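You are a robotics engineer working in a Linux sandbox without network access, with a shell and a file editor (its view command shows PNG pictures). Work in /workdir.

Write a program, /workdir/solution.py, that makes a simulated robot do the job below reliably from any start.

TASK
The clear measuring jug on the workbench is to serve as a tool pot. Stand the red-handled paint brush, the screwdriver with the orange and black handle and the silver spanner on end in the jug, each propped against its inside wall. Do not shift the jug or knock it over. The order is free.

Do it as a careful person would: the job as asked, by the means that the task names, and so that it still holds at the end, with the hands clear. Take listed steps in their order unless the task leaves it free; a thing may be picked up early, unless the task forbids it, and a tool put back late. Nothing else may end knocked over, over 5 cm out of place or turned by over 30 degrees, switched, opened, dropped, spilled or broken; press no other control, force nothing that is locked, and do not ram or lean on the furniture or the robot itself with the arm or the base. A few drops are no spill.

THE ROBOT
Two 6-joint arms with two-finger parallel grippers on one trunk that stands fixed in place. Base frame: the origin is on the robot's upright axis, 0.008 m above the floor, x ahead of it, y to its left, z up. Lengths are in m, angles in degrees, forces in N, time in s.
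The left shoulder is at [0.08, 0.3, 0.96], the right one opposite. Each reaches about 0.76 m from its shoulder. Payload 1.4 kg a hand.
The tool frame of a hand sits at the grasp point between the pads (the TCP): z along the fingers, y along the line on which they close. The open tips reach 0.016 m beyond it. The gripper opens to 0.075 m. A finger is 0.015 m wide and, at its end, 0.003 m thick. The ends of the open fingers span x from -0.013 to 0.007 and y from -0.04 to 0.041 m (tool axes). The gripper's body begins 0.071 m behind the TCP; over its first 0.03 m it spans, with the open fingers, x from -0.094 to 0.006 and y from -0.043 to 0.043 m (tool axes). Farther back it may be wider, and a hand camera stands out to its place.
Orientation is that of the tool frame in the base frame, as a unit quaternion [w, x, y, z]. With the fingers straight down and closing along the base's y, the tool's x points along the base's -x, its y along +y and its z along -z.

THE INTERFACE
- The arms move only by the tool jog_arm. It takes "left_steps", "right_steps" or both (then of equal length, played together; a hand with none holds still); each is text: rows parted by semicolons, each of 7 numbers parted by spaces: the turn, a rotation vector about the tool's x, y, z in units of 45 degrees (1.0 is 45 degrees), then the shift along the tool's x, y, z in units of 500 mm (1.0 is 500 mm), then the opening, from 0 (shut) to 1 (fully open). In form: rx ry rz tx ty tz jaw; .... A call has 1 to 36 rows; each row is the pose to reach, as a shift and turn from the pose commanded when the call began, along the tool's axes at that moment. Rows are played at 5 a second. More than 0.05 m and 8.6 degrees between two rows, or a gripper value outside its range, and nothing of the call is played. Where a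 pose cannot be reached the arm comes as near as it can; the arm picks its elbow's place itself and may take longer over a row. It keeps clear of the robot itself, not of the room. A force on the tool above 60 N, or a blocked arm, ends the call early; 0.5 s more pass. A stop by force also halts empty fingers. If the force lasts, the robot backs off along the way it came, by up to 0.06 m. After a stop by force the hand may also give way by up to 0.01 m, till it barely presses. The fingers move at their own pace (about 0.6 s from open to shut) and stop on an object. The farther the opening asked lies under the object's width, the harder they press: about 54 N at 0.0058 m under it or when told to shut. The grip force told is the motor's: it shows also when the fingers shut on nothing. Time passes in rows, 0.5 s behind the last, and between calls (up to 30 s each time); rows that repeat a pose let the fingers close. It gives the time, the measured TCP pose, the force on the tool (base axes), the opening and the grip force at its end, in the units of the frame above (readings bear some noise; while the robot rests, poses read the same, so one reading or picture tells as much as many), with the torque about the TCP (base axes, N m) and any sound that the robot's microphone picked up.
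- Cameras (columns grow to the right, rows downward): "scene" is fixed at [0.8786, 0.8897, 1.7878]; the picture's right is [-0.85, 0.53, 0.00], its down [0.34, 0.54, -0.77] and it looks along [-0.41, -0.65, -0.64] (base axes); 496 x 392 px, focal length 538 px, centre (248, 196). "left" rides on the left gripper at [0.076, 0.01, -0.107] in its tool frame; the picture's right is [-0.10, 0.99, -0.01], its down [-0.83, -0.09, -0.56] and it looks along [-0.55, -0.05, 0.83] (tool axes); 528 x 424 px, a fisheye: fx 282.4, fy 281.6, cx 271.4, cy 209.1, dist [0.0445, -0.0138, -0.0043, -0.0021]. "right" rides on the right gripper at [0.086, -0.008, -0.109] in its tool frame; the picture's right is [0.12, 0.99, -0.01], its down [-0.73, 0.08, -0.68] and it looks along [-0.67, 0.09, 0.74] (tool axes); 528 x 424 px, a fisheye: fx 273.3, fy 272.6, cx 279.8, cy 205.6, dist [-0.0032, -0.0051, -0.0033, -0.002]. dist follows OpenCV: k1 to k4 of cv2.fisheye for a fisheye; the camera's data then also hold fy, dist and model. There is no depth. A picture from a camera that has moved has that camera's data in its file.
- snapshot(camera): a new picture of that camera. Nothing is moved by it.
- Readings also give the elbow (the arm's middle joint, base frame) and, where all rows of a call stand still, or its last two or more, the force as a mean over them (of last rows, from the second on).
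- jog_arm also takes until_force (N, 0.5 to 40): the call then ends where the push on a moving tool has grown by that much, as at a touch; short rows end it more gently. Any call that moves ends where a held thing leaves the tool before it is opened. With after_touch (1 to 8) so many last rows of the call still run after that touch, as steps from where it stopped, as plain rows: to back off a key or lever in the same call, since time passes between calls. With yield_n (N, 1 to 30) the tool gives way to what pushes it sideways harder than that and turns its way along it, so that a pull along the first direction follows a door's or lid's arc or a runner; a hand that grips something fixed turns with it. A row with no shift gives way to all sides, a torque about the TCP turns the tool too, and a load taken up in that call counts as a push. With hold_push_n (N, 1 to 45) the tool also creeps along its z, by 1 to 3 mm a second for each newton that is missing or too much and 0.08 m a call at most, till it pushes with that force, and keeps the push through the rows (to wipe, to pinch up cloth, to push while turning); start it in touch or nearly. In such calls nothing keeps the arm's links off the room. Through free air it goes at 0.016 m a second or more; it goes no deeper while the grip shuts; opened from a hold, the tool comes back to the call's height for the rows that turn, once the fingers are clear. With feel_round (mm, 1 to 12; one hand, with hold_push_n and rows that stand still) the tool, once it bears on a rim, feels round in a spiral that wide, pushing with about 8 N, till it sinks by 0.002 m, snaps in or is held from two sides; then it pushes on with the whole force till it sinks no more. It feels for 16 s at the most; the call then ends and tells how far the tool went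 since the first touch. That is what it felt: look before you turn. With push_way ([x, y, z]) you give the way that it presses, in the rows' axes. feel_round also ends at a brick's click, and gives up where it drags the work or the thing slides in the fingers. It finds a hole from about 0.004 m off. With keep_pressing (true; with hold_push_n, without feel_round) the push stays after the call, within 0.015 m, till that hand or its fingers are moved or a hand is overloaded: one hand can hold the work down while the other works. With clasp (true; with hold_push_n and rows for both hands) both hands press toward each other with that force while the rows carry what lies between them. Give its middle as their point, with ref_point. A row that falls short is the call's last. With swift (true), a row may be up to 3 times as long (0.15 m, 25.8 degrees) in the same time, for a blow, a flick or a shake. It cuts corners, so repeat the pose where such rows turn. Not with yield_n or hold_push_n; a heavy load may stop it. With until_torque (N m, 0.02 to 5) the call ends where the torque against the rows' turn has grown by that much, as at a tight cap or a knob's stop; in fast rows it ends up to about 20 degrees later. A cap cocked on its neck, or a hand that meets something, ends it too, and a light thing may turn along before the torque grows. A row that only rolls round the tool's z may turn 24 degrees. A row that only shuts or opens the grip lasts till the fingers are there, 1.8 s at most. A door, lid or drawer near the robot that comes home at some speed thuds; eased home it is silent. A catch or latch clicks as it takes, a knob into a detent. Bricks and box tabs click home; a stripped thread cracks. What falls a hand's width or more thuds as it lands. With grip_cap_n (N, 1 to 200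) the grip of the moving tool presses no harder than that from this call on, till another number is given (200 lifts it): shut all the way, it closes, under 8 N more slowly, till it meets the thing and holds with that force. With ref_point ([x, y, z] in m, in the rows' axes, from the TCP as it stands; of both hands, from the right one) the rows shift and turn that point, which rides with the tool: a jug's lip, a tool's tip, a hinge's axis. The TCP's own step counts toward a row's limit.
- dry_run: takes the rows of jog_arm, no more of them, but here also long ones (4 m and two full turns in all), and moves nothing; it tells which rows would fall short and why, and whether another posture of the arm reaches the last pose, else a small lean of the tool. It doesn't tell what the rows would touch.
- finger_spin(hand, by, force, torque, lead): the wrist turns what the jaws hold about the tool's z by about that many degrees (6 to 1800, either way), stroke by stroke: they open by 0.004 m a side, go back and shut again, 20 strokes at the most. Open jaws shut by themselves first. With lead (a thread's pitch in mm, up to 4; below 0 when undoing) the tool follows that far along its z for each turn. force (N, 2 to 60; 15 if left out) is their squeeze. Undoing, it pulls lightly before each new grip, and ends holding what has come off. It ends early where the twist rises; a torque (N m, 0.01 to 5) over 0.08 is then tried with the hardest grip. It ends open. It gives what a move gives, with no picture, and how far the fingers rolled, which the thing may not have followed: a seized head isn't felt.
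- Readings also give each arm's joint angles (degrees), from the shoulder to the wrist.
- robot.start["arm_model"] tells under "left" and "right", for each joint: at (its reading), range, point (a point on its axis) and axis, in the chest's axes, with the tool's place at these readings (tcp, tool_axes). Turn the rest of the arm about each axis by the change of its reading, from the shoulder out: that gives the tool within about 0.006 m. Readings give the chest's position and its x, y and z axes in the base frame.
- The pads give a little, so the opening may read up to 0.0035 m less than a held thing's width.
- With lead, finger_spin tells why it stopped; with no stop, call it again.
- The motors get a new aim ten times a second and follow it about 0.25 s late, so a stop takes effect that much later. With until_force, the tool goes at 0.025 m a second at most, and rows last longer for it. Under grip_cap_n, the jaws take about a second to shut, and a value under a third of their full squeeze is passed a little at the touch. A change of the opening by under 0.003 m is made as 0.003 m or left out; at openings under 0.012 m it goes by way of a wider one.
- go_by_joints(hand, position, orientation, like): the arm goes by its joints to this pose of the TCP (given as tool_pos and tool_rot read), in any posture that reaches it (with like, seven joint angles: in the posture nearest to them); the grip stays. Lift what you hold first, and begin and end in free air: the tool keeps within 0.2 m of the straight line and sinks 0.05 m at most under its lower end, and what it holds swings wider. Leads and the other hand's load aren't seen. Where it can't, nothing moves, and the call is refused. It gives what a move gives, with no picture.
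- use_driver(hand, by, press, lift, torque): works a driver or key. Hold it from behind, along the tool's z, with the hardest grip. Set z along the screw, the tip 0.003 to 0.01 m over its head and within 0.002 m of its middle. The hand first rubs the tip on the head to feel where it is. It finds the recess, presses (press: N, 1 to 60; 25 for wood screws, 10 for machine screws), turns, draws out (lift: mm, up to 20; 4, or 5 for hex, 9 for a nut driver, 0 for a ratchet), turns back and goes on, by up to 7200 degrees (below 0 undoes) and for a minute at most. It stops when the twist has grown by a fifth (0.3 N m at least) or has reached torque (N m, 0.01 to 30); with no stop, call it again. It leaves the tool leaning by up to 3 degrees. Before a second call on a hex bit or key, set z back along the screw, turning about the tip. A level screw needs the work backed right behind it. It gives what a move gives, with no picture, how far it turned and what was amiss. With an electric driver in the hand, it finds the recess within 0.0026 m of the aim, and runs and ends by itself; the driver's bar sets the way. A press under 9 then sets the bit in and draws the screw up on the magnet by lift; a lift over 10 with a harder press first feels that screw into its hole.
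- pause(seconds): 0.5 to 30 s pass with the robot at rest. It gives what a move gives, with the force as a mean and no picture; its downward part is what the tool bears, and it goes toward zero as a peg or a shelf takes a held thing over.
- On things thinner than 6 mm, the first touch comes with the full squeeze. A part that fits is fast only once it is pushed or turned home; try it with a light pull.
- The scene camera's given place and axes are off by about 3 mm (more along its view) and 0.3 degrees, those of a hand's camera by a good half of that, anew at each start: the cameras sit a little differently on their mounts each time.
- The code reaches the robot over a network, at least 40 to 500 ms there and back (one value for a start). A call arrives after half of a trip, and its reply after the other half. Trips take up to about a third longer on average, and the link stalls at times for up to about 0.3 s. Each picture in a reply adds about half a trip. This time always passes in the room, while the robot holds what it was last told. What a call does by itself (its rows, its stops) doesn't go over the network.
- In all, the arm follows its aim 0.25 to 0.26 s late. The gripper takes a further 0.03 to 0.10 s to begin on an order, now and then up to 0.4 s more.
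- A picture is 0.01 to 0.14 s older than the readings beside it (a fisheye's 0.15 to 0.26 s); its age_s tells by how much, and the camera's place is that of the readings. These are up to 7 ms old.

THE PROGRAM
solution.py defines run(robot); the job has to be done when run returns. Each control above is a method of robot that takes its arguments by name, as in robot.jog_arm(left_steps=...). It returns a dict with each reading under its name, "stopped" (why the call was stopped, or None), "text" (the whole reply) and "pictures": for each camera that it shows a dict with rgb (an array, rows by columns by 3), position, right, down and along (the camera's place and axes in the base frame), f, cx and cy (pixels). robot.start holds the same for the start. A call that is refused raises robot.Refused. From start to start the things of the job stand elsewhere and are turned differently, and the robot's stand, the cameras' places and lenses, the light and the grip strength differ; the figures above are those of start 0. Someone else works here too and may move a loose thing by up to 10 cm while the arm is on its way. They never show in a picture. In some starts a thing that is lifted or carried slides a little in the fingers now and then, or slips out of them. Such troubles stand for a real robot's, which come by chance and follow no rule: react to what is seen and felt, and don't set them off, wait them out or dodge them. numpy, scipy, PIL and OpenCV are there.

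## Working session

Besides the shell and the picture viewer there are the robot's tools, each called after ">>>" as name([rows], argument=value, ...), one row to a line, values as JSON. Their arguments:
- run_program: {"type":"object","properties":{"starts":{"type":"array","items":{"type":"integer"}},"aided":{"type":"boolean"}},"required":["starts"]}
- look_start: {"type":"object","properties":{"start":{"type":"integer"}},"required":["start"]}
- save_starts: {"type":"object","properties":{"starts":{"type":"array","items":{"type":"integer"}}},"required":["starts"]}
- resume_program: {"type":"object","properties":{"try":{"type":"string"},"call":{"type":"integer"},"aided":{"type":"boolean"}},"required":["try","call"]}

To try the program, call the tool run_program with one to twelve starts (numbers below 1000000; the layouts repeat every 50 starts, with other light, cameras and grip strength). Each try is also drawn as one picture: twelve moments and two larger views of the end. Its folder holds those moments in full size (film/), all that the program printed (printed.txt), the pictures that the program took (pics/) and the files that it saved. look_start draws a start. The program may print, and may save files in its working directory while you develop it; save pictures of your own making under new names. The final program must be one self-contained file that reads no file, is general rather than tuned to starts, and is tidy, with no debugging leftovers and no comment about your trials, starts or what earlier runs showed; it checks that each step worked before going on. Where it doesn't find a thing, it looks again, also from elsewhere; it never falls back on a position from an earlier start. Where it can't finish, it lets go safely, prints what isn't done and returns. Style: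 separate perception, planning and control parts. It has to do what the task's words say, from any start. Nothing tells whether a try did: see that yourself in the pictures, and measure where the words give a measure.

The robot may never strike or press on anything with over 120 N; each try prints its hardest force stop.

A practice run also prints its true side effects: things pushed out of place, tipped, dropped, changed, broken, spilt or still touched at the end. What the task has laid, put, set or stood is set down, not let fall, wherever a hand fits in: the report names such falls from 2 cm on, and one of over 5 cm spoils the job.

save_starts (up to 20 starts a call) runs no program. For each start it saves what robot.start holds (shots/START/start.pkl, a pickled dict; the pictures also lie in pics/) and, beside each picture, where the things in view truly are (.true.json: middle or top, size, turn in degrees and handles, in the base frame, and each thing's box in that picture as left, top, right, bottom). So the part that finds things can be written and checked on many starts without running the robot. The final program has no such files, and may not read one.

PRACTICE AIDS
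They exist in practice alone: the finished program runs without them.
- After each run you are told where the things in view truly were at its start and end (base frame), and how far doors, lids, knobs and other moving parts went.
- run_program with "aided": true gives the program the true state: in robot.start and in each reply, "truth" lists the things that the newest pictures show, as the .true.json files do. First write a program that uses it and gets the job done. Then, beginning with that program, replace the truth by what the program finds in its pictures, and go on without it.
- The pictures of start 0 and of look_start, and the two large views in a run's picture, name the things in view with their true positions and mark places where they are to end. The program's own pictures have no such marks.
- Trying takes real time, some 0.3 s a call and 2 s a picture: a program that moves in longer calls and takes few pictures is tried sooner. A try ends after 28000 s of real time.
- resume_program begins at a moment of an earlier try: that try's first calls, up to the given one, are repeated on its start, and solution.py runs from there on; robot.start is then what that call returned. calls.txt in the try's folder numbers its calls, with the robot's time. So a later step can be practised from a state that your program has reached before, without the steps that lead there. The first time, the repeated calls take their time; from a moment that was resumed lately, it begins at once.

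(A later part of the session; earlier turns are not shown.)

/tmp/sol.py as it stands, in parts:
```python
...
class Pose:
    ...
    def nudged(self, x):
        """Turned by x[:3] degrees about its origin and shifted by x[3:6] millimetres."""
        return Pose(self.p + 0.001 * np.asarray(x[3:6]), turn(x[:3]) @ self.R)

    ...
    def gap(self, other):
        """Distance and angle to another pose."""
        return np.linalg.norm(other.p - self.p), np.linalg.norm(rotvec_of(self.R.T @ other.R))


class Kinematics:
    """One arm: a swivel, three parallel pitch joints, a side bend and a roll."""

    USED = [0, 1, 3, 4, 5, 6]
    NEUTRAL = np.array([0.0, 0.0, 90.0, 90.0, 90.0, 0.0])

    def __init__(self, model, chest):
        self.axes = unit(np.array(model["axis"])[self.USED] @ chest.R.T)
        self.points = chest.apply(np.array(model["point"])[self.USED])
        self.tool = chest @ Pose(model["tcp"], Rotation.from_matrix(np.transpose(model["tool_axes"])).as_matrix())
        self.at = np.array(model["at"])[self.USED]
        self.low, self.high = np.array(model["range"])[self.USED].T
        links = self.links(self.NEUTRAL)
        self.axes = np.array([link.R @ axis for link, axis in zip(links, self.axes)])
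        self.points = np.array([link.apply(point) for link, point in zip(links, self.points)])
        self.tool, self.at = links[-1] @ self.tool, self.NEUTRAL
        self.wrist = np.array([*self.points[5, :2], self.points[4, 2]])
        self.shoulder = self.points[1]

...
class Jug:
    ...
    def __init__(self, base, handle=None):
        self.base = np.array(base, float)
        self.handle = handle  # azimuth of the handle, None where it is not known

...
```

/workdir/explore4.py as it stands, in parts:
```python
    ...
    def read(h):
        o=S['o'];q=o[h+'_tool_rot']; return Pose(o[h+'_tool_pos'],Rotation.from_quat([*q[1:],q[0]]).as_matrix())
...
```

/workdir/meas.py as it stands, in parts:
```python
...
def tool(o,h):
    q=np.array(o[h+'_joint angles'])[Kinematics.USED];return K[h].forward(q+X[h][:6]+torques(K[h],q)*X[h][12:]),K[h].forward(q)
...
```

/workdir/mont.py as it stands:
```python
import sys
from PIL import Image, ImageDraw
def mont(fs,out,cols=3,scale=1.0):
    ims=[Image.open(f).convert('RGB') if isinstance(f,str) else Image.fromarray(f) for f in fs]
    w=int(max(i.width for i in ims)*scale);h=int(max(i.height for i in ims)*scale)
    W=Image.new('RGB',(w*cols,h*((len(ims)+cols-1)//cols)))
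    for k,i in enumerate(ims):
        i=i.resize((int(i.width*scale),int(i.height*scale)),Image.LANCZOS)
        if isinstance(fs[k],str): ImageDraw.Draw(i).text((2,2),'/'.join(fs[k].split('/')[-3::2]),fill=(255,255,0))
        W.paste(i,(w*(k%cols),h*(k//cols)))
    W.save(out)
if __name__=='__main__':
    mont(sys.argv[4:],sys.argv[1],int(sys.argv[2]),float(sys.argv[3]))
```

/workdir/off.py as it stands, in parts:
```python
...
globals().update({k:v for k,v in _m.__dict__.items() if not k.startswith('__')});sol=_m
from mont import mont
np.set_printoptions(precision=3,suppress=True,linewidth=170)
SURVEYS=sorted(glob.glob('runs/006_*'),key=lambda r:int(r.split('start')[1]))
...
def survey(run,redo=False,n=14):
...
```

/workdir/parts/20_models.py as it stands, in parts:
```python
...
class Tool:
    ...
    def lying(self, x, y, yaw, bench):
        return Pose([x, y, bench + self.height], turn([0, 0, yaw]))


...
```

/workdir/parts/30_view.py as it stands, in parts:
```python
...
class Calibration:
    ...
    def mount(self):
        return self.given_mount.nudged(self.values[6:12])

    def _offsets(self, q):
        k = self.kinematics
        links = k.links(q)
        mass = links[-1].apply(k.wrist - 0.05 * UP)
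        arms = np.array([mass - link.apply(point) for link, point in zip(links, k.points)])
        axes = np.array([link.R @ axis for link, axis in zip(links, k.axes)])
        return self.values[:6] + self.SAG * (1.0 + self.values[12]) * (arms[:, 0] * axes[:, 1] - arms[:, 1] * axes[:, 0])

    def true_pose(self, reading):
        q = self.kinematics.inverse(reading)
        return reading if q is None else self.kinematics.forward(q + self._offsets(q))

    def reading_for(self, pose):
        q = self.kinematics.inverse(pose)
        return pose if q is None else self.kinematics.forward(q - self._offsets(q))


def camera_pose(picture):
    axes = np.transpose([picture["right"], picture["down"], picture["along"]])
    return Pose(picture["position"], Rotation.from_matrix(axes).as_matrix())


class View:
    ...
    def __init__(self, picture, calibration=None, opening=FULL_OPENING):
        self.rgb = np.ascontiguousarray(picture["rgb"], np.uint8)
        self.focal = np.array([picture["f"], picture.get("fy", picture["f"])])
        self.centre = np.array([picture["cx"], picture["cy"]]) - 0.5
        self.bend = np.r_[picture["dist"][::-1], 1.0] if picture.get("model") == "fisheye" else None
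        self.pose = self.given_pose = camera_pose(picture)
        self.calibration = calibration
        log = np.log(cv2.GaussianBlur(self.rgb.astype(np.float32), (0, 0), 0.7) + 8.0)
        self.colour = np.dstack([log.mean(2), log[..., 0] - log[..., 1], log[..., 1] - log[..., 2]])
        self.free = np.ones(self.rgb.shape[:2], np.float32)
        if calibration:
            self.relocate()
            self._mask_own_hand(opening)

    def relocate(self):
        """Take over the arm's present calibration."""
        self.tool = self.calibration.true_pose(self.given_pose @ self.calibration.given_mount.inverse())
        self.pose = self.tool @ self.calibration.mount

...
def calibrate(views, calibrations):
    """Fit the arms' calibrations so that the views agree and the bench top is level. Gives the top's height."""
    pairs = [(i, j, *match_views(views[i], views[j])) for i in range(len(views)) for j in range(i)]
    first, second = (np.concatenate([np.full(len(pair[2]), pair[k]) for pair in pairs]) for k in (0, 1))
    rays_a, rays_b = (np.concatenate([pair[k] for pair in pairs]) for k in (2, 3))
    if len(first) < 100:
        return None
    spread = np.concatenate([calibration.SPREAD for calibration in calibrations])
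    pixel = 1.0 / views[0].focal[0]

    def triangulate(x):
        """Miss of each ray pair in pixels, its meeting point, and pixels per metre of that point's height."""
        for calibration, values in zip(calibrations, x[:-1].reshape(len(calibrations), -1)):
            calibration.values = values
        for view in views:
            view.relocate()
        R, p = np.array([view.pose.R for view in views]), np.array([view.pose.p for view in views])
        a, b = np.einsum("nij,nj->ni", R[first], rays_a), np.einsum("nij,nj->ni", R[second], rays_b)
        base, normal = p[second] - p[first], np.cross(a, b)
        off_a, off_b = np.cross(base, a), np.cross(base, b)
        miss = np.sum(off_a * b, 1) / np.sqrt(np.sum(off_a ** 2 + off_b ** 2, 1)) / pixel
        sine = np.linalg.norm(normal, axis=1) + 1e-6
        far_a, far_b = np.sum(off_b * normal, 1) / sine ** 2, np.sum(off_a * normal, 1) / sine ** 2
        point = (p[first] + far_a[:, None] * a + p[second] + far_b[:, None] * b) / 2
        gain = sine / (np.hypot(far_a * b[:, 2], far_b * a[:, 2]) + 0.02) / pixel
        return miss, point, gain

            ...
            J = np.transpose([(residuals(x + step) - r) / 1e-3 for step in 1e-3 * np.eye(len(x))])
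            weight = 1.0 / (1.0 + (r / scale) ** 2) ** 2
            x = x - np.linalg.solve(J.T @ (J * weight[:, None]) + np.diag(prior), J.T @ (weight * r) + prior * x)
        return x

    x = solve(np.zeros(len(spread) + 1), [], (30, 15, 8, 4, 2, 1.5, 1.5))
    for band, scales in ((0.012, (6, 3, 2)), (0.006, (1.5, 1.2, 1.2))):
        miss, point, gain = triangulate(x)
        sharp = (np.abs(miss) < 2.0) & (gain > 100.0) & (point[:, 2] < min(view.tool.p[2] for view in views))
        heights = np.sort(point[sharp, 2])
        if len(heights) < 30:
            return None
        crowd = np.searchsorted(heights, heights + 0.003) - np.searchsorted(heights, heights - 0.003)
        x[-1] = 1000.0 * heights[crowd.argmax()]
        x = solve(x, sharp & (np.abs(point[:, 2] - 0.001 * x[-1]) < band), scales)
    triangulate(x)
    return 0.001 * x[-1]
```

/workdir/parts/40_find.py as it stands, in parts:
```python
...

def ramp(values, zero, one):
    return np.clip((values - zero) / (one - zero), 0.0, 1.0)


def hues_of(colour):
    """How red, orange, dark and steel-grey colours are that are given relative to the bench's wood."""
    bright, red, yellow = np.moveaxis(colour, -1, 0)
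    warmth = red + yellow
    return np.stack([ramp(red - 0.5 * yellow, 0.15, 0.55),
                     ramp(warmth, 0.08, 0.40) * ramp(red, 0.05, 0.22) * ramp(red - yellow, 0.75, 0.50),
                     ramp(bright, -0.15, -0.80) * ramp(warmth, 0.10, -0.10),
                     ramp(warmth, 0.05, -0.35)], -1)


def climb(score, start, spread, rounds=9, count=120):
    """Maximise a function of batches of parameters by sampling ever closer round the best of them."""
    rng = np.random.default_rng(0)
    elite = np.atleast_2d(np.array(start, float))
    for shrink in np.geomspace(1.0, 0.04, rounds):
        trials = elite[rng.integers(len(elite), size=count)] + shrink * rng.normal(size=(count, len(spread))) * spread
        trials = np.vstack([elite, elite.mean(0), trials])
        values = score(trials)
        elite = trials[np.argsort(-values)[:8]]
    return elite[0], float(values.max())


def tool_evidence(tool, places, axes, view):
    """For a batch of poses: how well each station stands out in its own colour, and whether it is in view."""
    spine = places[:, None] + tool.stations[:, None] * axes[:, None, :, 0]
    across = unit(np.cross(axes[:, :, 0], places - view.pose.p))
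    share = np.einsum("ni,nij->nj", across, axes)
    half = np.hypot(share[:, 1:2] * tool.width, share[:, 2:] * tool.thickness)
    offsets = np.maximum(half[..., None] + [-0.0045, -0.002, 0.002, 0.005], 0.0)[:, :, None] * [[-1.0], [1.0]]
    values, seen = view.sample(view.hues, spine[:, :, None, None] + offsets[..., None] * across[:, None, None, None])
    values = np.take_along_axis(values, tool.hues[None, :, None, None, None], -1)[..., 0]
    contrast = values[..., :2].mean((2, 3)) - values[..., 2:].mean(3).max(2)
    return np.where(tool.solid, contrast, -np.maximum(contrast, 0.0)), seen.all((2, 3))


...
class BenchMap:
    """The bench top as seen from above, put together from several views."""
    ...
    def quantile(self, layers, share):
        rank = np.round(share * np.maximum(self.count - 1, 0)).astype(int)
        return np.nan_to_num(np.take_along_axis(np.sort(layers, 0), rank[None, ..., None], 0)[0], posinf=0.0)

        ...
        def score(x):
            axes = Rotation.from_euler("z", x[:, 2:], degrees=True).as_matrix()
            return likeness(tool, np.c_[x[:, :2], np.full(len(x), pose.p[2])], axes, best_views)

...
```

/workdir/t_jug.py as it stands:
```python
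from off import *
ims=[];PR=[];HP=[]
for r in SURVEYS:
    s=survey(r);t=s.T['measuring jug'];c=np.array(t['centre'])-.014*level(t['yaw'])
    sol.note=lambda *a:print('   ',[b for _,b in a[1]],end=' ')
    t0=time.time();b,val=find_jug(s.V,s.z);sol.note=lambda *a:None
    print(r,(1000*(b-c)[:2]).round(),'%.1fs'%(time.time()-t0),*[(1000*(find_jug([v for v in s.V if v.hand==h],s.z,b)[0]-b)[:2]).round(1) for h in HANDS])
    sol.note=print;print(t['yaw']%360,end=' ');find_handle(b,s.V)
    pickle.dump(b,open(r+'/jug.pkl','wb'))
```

```bash
cd /workdir && cat > parts/10_geometry.py <<'EOF'
"""Stands the screwdriver, the paint brush and the spanner in the measuring jug, each against its wall.

Perception calibrates the arms from the hand cameras' pictures and fits shape models to the tools and the jug.
Planning searches grasps, leaning places and clear routes. Control moves the arms and checks every step.
Lengths are in metres and angles in degrees.
"""
from collections import namedtuple
from functools import cached_property

import cv2
import numpy as np
from scipy import ndimage
from scipy.spatial.transform import Rotation

UP = np.array([0.0, 0.0, 1.0])


# =============================================================================
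# Geometry
# =============================================================================

def unit(v):
    v = np.asarray(v, float)
    return v / np.maximum(np.linalg.norm(v, axis=-1, keepdims=True), 1e-12)


def vector(x, y, z):
    return np.stack(np.broadcast_arrays(x, y, z), -1).astype(float)


def turn(x, y, z):
    """Rotation matrices of rotation vectors."""
    rotvec = np.radians(vector(x, y, z))
    return Rotation.from_rotvec(rotvec.reshape(-1, 3)).as_matrix().reshape(*rotvec.shape, 3)


def rotvec_of(matrix):
    return Rotation.from_matrix(matrix).as_rotvec(degrees=True)


def level(azimuth):
    """Level unit vectors at azimuths."""
    return vector(np.cos(np.radians(azimuth)), np.sin(np.radians(azimuth)), 0.0)


def azimuth_of(v):
    return np.degrees(np.arctan2(v[..., 1], v[..., 0]))


def wrap(angle):
    return (angle + 180.0) % 360.0 - 180.0


def ramp(values, zero, one):
    return np.clip((values - zero) / (one - zero), 0.0, 1.0)


def hand_axes(azimuth, tilt, roll):
    """Axes of a hand whose fingers are tilted from straight down toward an azimuth; unrolled, its camera is below."""
    return turn(0, 0, azimuth) @ turn(0, 180.0 - tilt, 0) @ turn(0, 0, roll)


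def climb(score, start, spread, rounds=9, count=120):
    """Maximise a function of batches of parameters by sampling ever closer round the best of them."""
    rng = np.random.default_rng(0)
    elite = np.atleast_2d(np.array(start, float))
    for shrink in np.geomspace(1.0, 0.04, rounds):
        trials = elite[rng.integers(len(elite), size=count)] + shrink * rng.normal(size=(count, len(spread))) * spread
        trials = np.vstack([elite, elite.mean(0), trials])
        values = score(trials)
        elite = trials[np.argsort(-values)[:8]]
    return elite[0], float(values.max())


class Pose:
    """A rigid transform, or a batch of them: origin p and axes R (as columns)."""

    def __init__(self, p=(0.0, 0.0, 0.0), R=np.eye(3)):
        shape = np.broadcast_shapes(np.shape(p)[:-1], np.shape(R)[:-2])
        self.p = np.broadcast_to(np.asarray(p, float), (*shape, 3))
        self.R = np.array(np.broadcast_to(R, (*shape, 3, 3)), float)

    def __getitem__(self, index):
        return Pose(self.p[index], self.R[index])

    def __matmul__(self, other):
        return Pose(self.p + (self.R @ other.p[..., None])[..., 0], self.R @ other.R)

    def inverse(self):
        back = np.swapaxes(self.R, -1, -2)
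        return Pose(-(back @ self.p[..., None])[..., 0], back)

    def apply(self, points):
        origin = self.p if min(self.p.ndim, np.ndim(points)) == 1 else self.p[..., None, :]
        return np.asarray(points) @ np.swapaxes(self.R, -1, -2) + origin

    def local(self, points):
        return (np.asarray(points) - self.p) @ self.R

    def shifted(self, by):
        return Pose(self.p + by, self.R)

    def toward(self, other, share):
        return Pose(self.p + share * (other.p - self.p), self.R @ turn(*share * rotvec_of(self.R.T @ other.R)))

    def gap(self, other):
        """Distance and angle to another pose."""
        return np.array([np.linalg.norm(other.p - self.p), np.linalg.norm(rotvec_of(self.R.T @ other.R))])


class Kinematics:
    """One arm: a swivel, three parallel pitch joints, a side bend and a roll."""

    USED = [0, 1, 3, 4, 5, 6]
    NEUTRAL = np.array([0.0, 0.0, 90.0, 90.0, 90.0, 0.0])

    def __init__(self, model, chest):
        self.axes = unit(np.array(model["axis"])[self.USED] @ chest.R.T)
        self.points = chest.apply(np.array(model["point"])[self.USED])
        self.tool = chest @ Pose(model["tcp"], Rotation.from_matrix(np.transpose(model["tool_axes"])).as_matrix())
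        self.at = np.array(model["at"])[self.USED]
        self.low, self.high = np.array(model["range"])[self.USED].T
        links = self.links(self.NEUTRAL)
        self.axes = np.array([link.R @ axis for link, axis in zip(links, self.axes)])
        self.points = np.array([link.apply(point) for link, point in zip(links, self.points)])
        self.tool, self.at = links[-1] @ self.tool, self.NEUTRAL
        self.wrist = np.array([*self.points[5, :2], self.points[4, 2]])

    def links(self, q):
        poses, pose = [], Pose()
        crosses = np.cross(np.eye(3), self.axes[:, None])
        angles = np.moveaxis(np.radians(q - self.at), -1, 0)[..., None, None]
        for cross, point, angle in zip(crosses, self.points, angles):
            R = np.eye(3) + np.sin(angle) * cross + (1.0 - np.cos(angle)) * (cross @ cross)
            pose = pose @ Pose(point - R @ point, R)
            poses.append(pose)
        return poses

    def forward(self, q):
        return self.links(q)[-1] @ self.tool

    def solve(self, pose):
        """Elbow-up joint angles for a hand pose, and the length by which the arm could still stretch."""
        move = pose @ self.tool.inverse()
        wrist = move.apply(self.wrist) - self.points[0]
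        swivel = azimuth_of(wrist)
        M = turn(0, 0, -swivel) @ move.R
        pitch = np.degrees(np.arctan2(M[..., 0, 2], M[..., 2, 2]))
        bend = np.degrees(np.arcsin(np.clip(-M[..., 1, 2], -1, 1)))
        roll = np.degrees(np.arctan2(M[..., 1, 0], M[..., 1, 1]))
        reach = (self.points[0] + vector(np.hypot(wrist[..., 0], wrist[..., 1]), 0.0, wrist[..., 2])
                 + turn(0, pitch, 0) @ (self.points[3] - self.wrist) - self.points[1])
        (a, slope_a), (b, slope_b), (c, slope_c) = (
            (np.hypot(v[..., 0], v[..., 2]), np.degrees(np.arctan2(v[..., 0], v[..., 2])))
            for v in (self.points[2] - self.points[1], self.points[3] - self.points[2], reach))
        lift = slope_c - np.degrees(np.arccos(np.clip((a * a + c * c - b * b) / (2 * a * c), -1, 1))) - slope_a
        fold = slope_c + np.degrees(np.arccos(np.clip((b * b + c * c - a * a) / (2 * b * c), -1, 1))) - slope_b - lift
        signs = np.sign([self.axes[0, 2], *self.axes[1:4, 1], self.axes[4, 0], self.axes[5, 2]])
        return self.NEUTRAL + signs * np.stack([swivel, lift, fold, pitch - lift - fold, bend, roll], -1), a + b - c

    def inverse(self, pose):
        return self.solve(pose)[0]
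EOF
python - <<'EOF'
s=open('parts/30_view.py').read()
s=s.replace("return self.given_mount.nudged(self.values[6:12])","return Pose(self.given_mount.p + 0.001 * self.values[9:12], turn(*self.values[6:9]) @ self.given_mount.R)")
s=s.replace("return reading if q is None else self","return self").replace("return pose if q is None else self","return self")
open('parts/30_view.py','w').write(s)
s=open('parts/20_models.py').read()
s=s.replace("return Pose([x, y, bench + self.height], turn([0, 0, yaw]))","return Pose(vector(x, y, bench + self.height), turn(0, 0, yaw))")
open('parts/20_models.py','w').write(s)
s=open('parts/40_find.py').read()
a=s.index("def ramp");b=s.index("def hues_of");s=s[:a]+s[b:]
a=s.index("def climb");b=s.index("def tool_evidence");s=s[:a]+s[b:]
open('parts/40_find.py','w').write(s)
EOF
python - <<'EOF'
from off import *
ims=[]
for r in SURVEYS[:12:2]:
    s=survey(r);m=BenchMap(s.V,s.z)
    w=m.layers[...,1:].sum(-1,keepdims=True)
    g=lambda a:np.dstack([np.clip(a,0,255).astype(np.uint8)]*3)[::-1,::-1].copy()
    ims+=[g(160+m.quantile(w,0)[...,0]*400),g(128+m.quantile(w,.5)[...,0]*400),g(180+m.colour[...,0]*150)]
mont(ims,'pics/a.png',3,1.1)
t=time.time();survey(SURVEYS[0],True);print(time.time()-t)
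EOF
```

```text
Traceback (most recent call last):
  File "<stdin>", line 4, in <module>
  File "/workdir/off.py", line 18, in survey
    L=pickle.load(open(run+'/log.pkl','rb'));st=L[0][2];C=cals(st);V=[];last=st;T={};S=None
                                                          ~~~~^^^^
  File "/workdir/off.py", line 13, in cals
    for h in HANDS:
             ^^^^^
NameError: name 'HANDS' is not defined
```

View /workdir/pics/a.png

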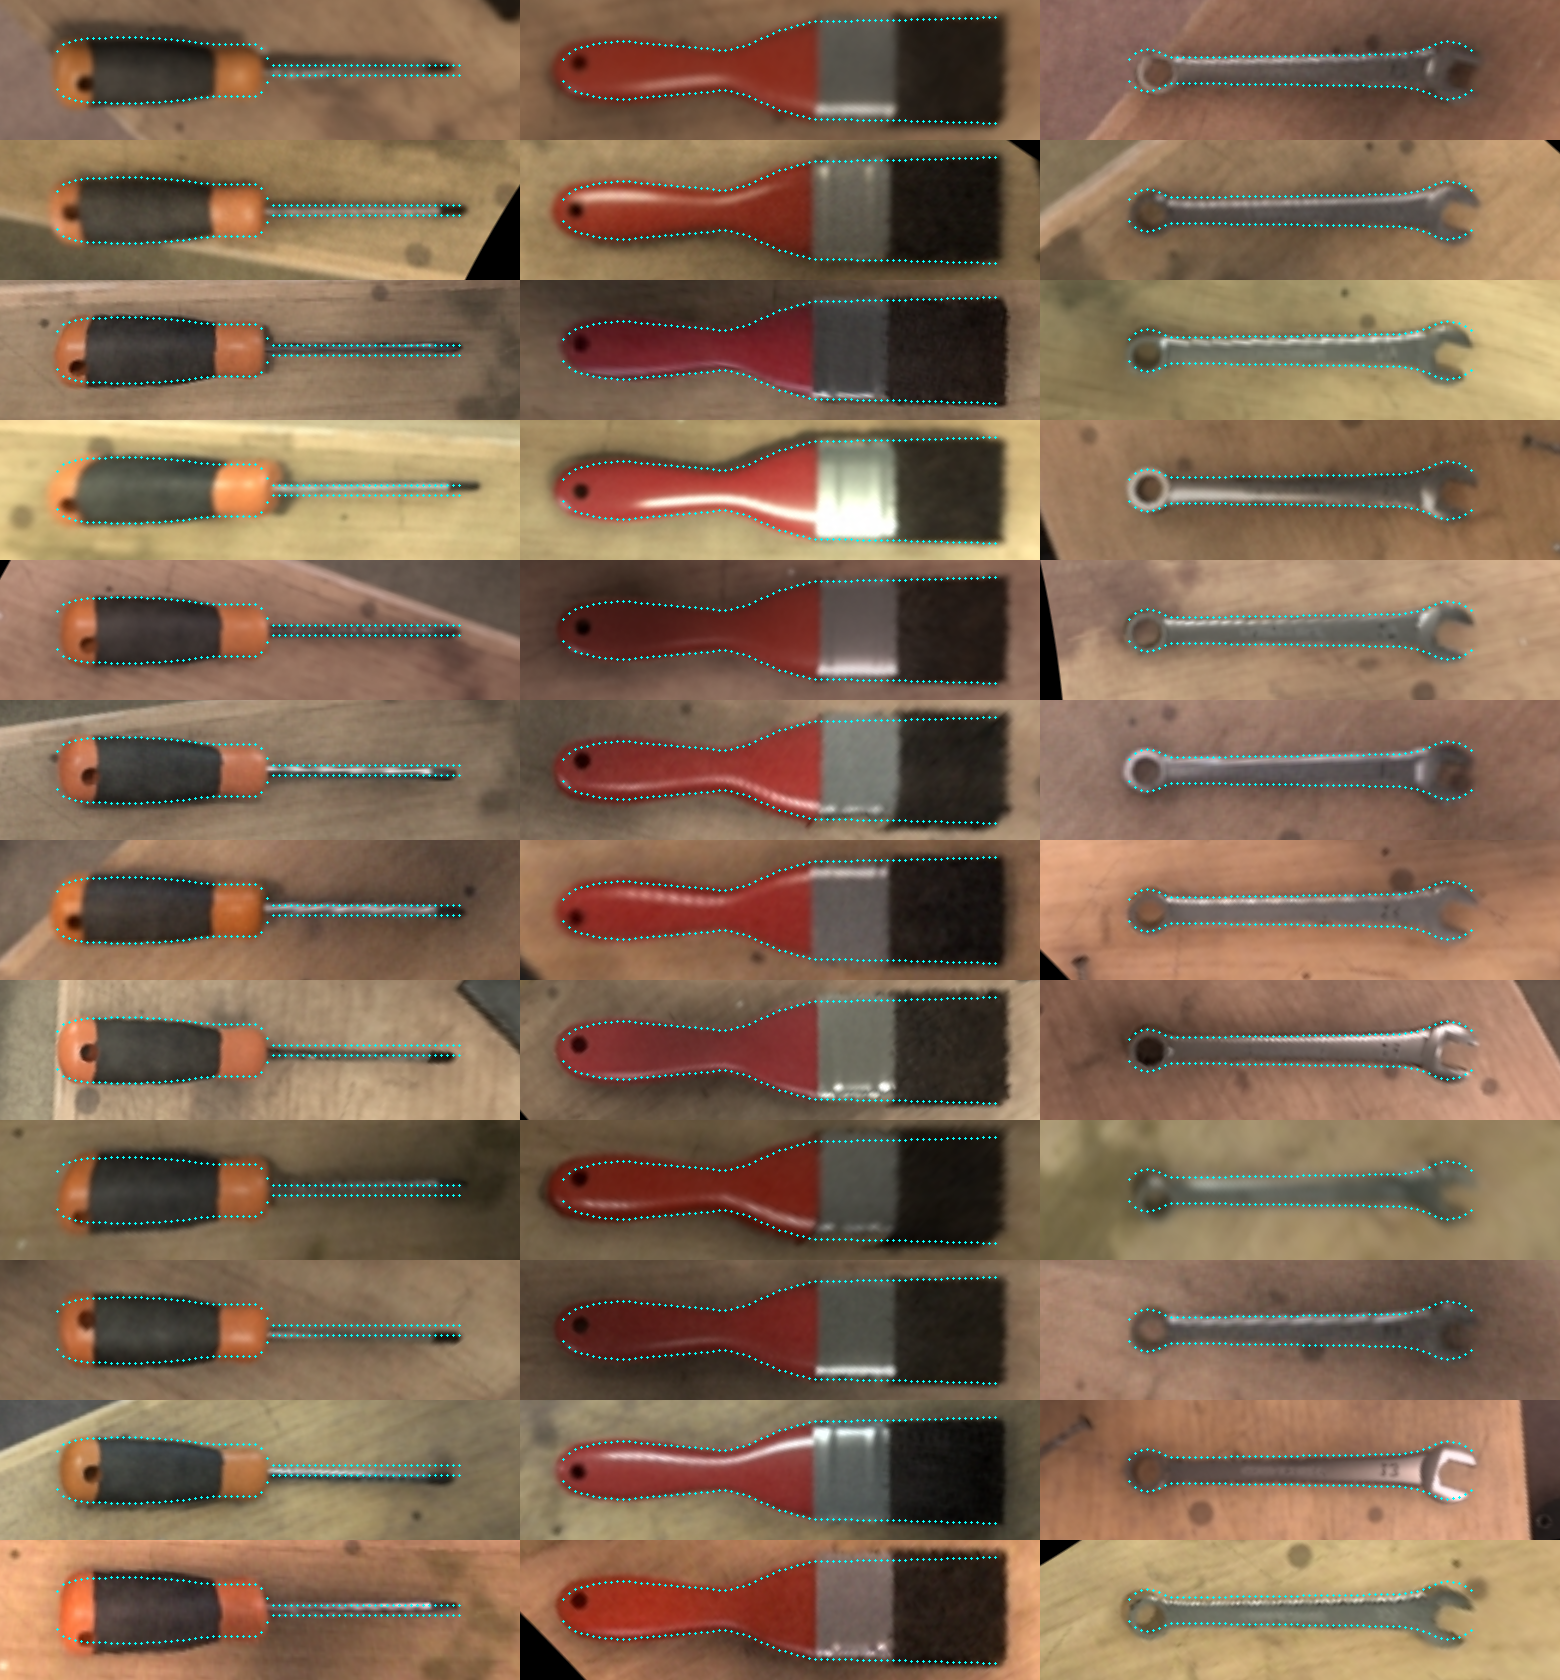

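```bash
cd /workdir && python - <<'EOF'
s=open('off.py').read()
s=s.replace("from mont import mont","from mont import mont\nHANDS=('left','right')")
open('off.py','w').write(s)
s=open('parts/30_view.py').read()
a=s.index("    def _offsets");b=s.index("def camera_pose")
s=s[:a]+'''    def _offsets(self, q):
        k = self.kinematics
        links = k.links(q)
        mass = links[-1].apply(k.wrist - 0.05 * UP)
        levers = [np.cross(mass - link.apply(point), link.R @ axis)[..., 2]
                  for link, point, axis in zip(links, k.points, k.axes)]
        return self.values[:6] + self.SAG * (1.0 + self.values[12]) * np.stack(levers, -1)

    def true_pose(self, reading):
        q = self.kinematics.inverse(reading)
        return self.kinematics.forward(q + self._offsets(q))

    def reading_for(self, pose):
        q = self.kinematics.inverse(pose)
        return self.kinematics.forward(q - self._offsets(q))


'''+s[b:]
s=s.replace('''        if calibration:
            self.relocate()''','''        if calibration:
            self.reading = self.pose @ calibration.given_mount.inverse()
            self.relocate()''').replace("self.pose = self.given_pose = camera_pose","self.pose = camera_pose")
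s=s.replace("self.tool = self.calibration.true_pose(self.given_pose @ self.calibration.given_mount.inverse())","self.tool = self.calibration.true_pose(self.reading)")
s=s.replace("self.tool","self.hand").replace("view.tool","view.hand")
s=s.replace('''        for calibration, values in zip(calibrations, x[:-1].reshape(len(calibrations), -1)):
            calibration.values = values
        for view in views:
            view.relocate()
        R, p = np.array([view.pose.R for view in views]), np.array([view.pose.p for view in views])
''','''        p, R = np.empty_like(readings.p), np.empty_like(readings.R)
        for calibration, values in zip(calibrations, x[:-1].reshape(len(calibrations), -1)):
            calibration.values = values
            own = [view.calibration is calibration for view in views]
            cameras = calibration.true_pose(readings[own]) @ calibration.mount
            p[own], R[own] = cameras.p, cameras.R
''').replace('''    pixel = 1.0 / views[0].focal[0]
''','''    pixel = 1.0 / views[0].focal[0]
    readings = Pose([view.reading.p for view in views], [view.reading.R for view in views])
''').replace("min(view.hand.p[2] for view in views)","readings.p[:, 2].min()").replace('''    triangulate(x)
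    return 0.001''','''    triangulate(x)
    for view in views:
        view.relocate()
    return 0.001''')
open('parts/30_view.py','w').write(s)
EOF
sed -i 's/\.hand=c/.side=c/; s/v\.hand/v.side/g' off.py t_jug.py
python - <<'EOF'
from off import *
ims=[]
for r in SURVEYS[:12:3]:
    s=survey(r);m=BenchMap(s.V,s.z)
    w=m.layers[...,1:].sum(-1,keepdims=True)
    g=lambda a:np.dstack([np.clip(a,0,255).astype(np.uint8)]*3)[::-1,::-1].copy()
    ims+=[g(160+m.quantile(w,0)[...,0]*400),g(128+m.quantile(w,.5)[...,0]*400),g(180+m.colour[...,0]*150)]
mont(ims,'pics/c.png',3,1.0)
t=time.time();print(survey(SURVEYS[0],True).z);print(time.time()-t)
EOF
```

```text
0.8472981628569156
7.900036573410034
```

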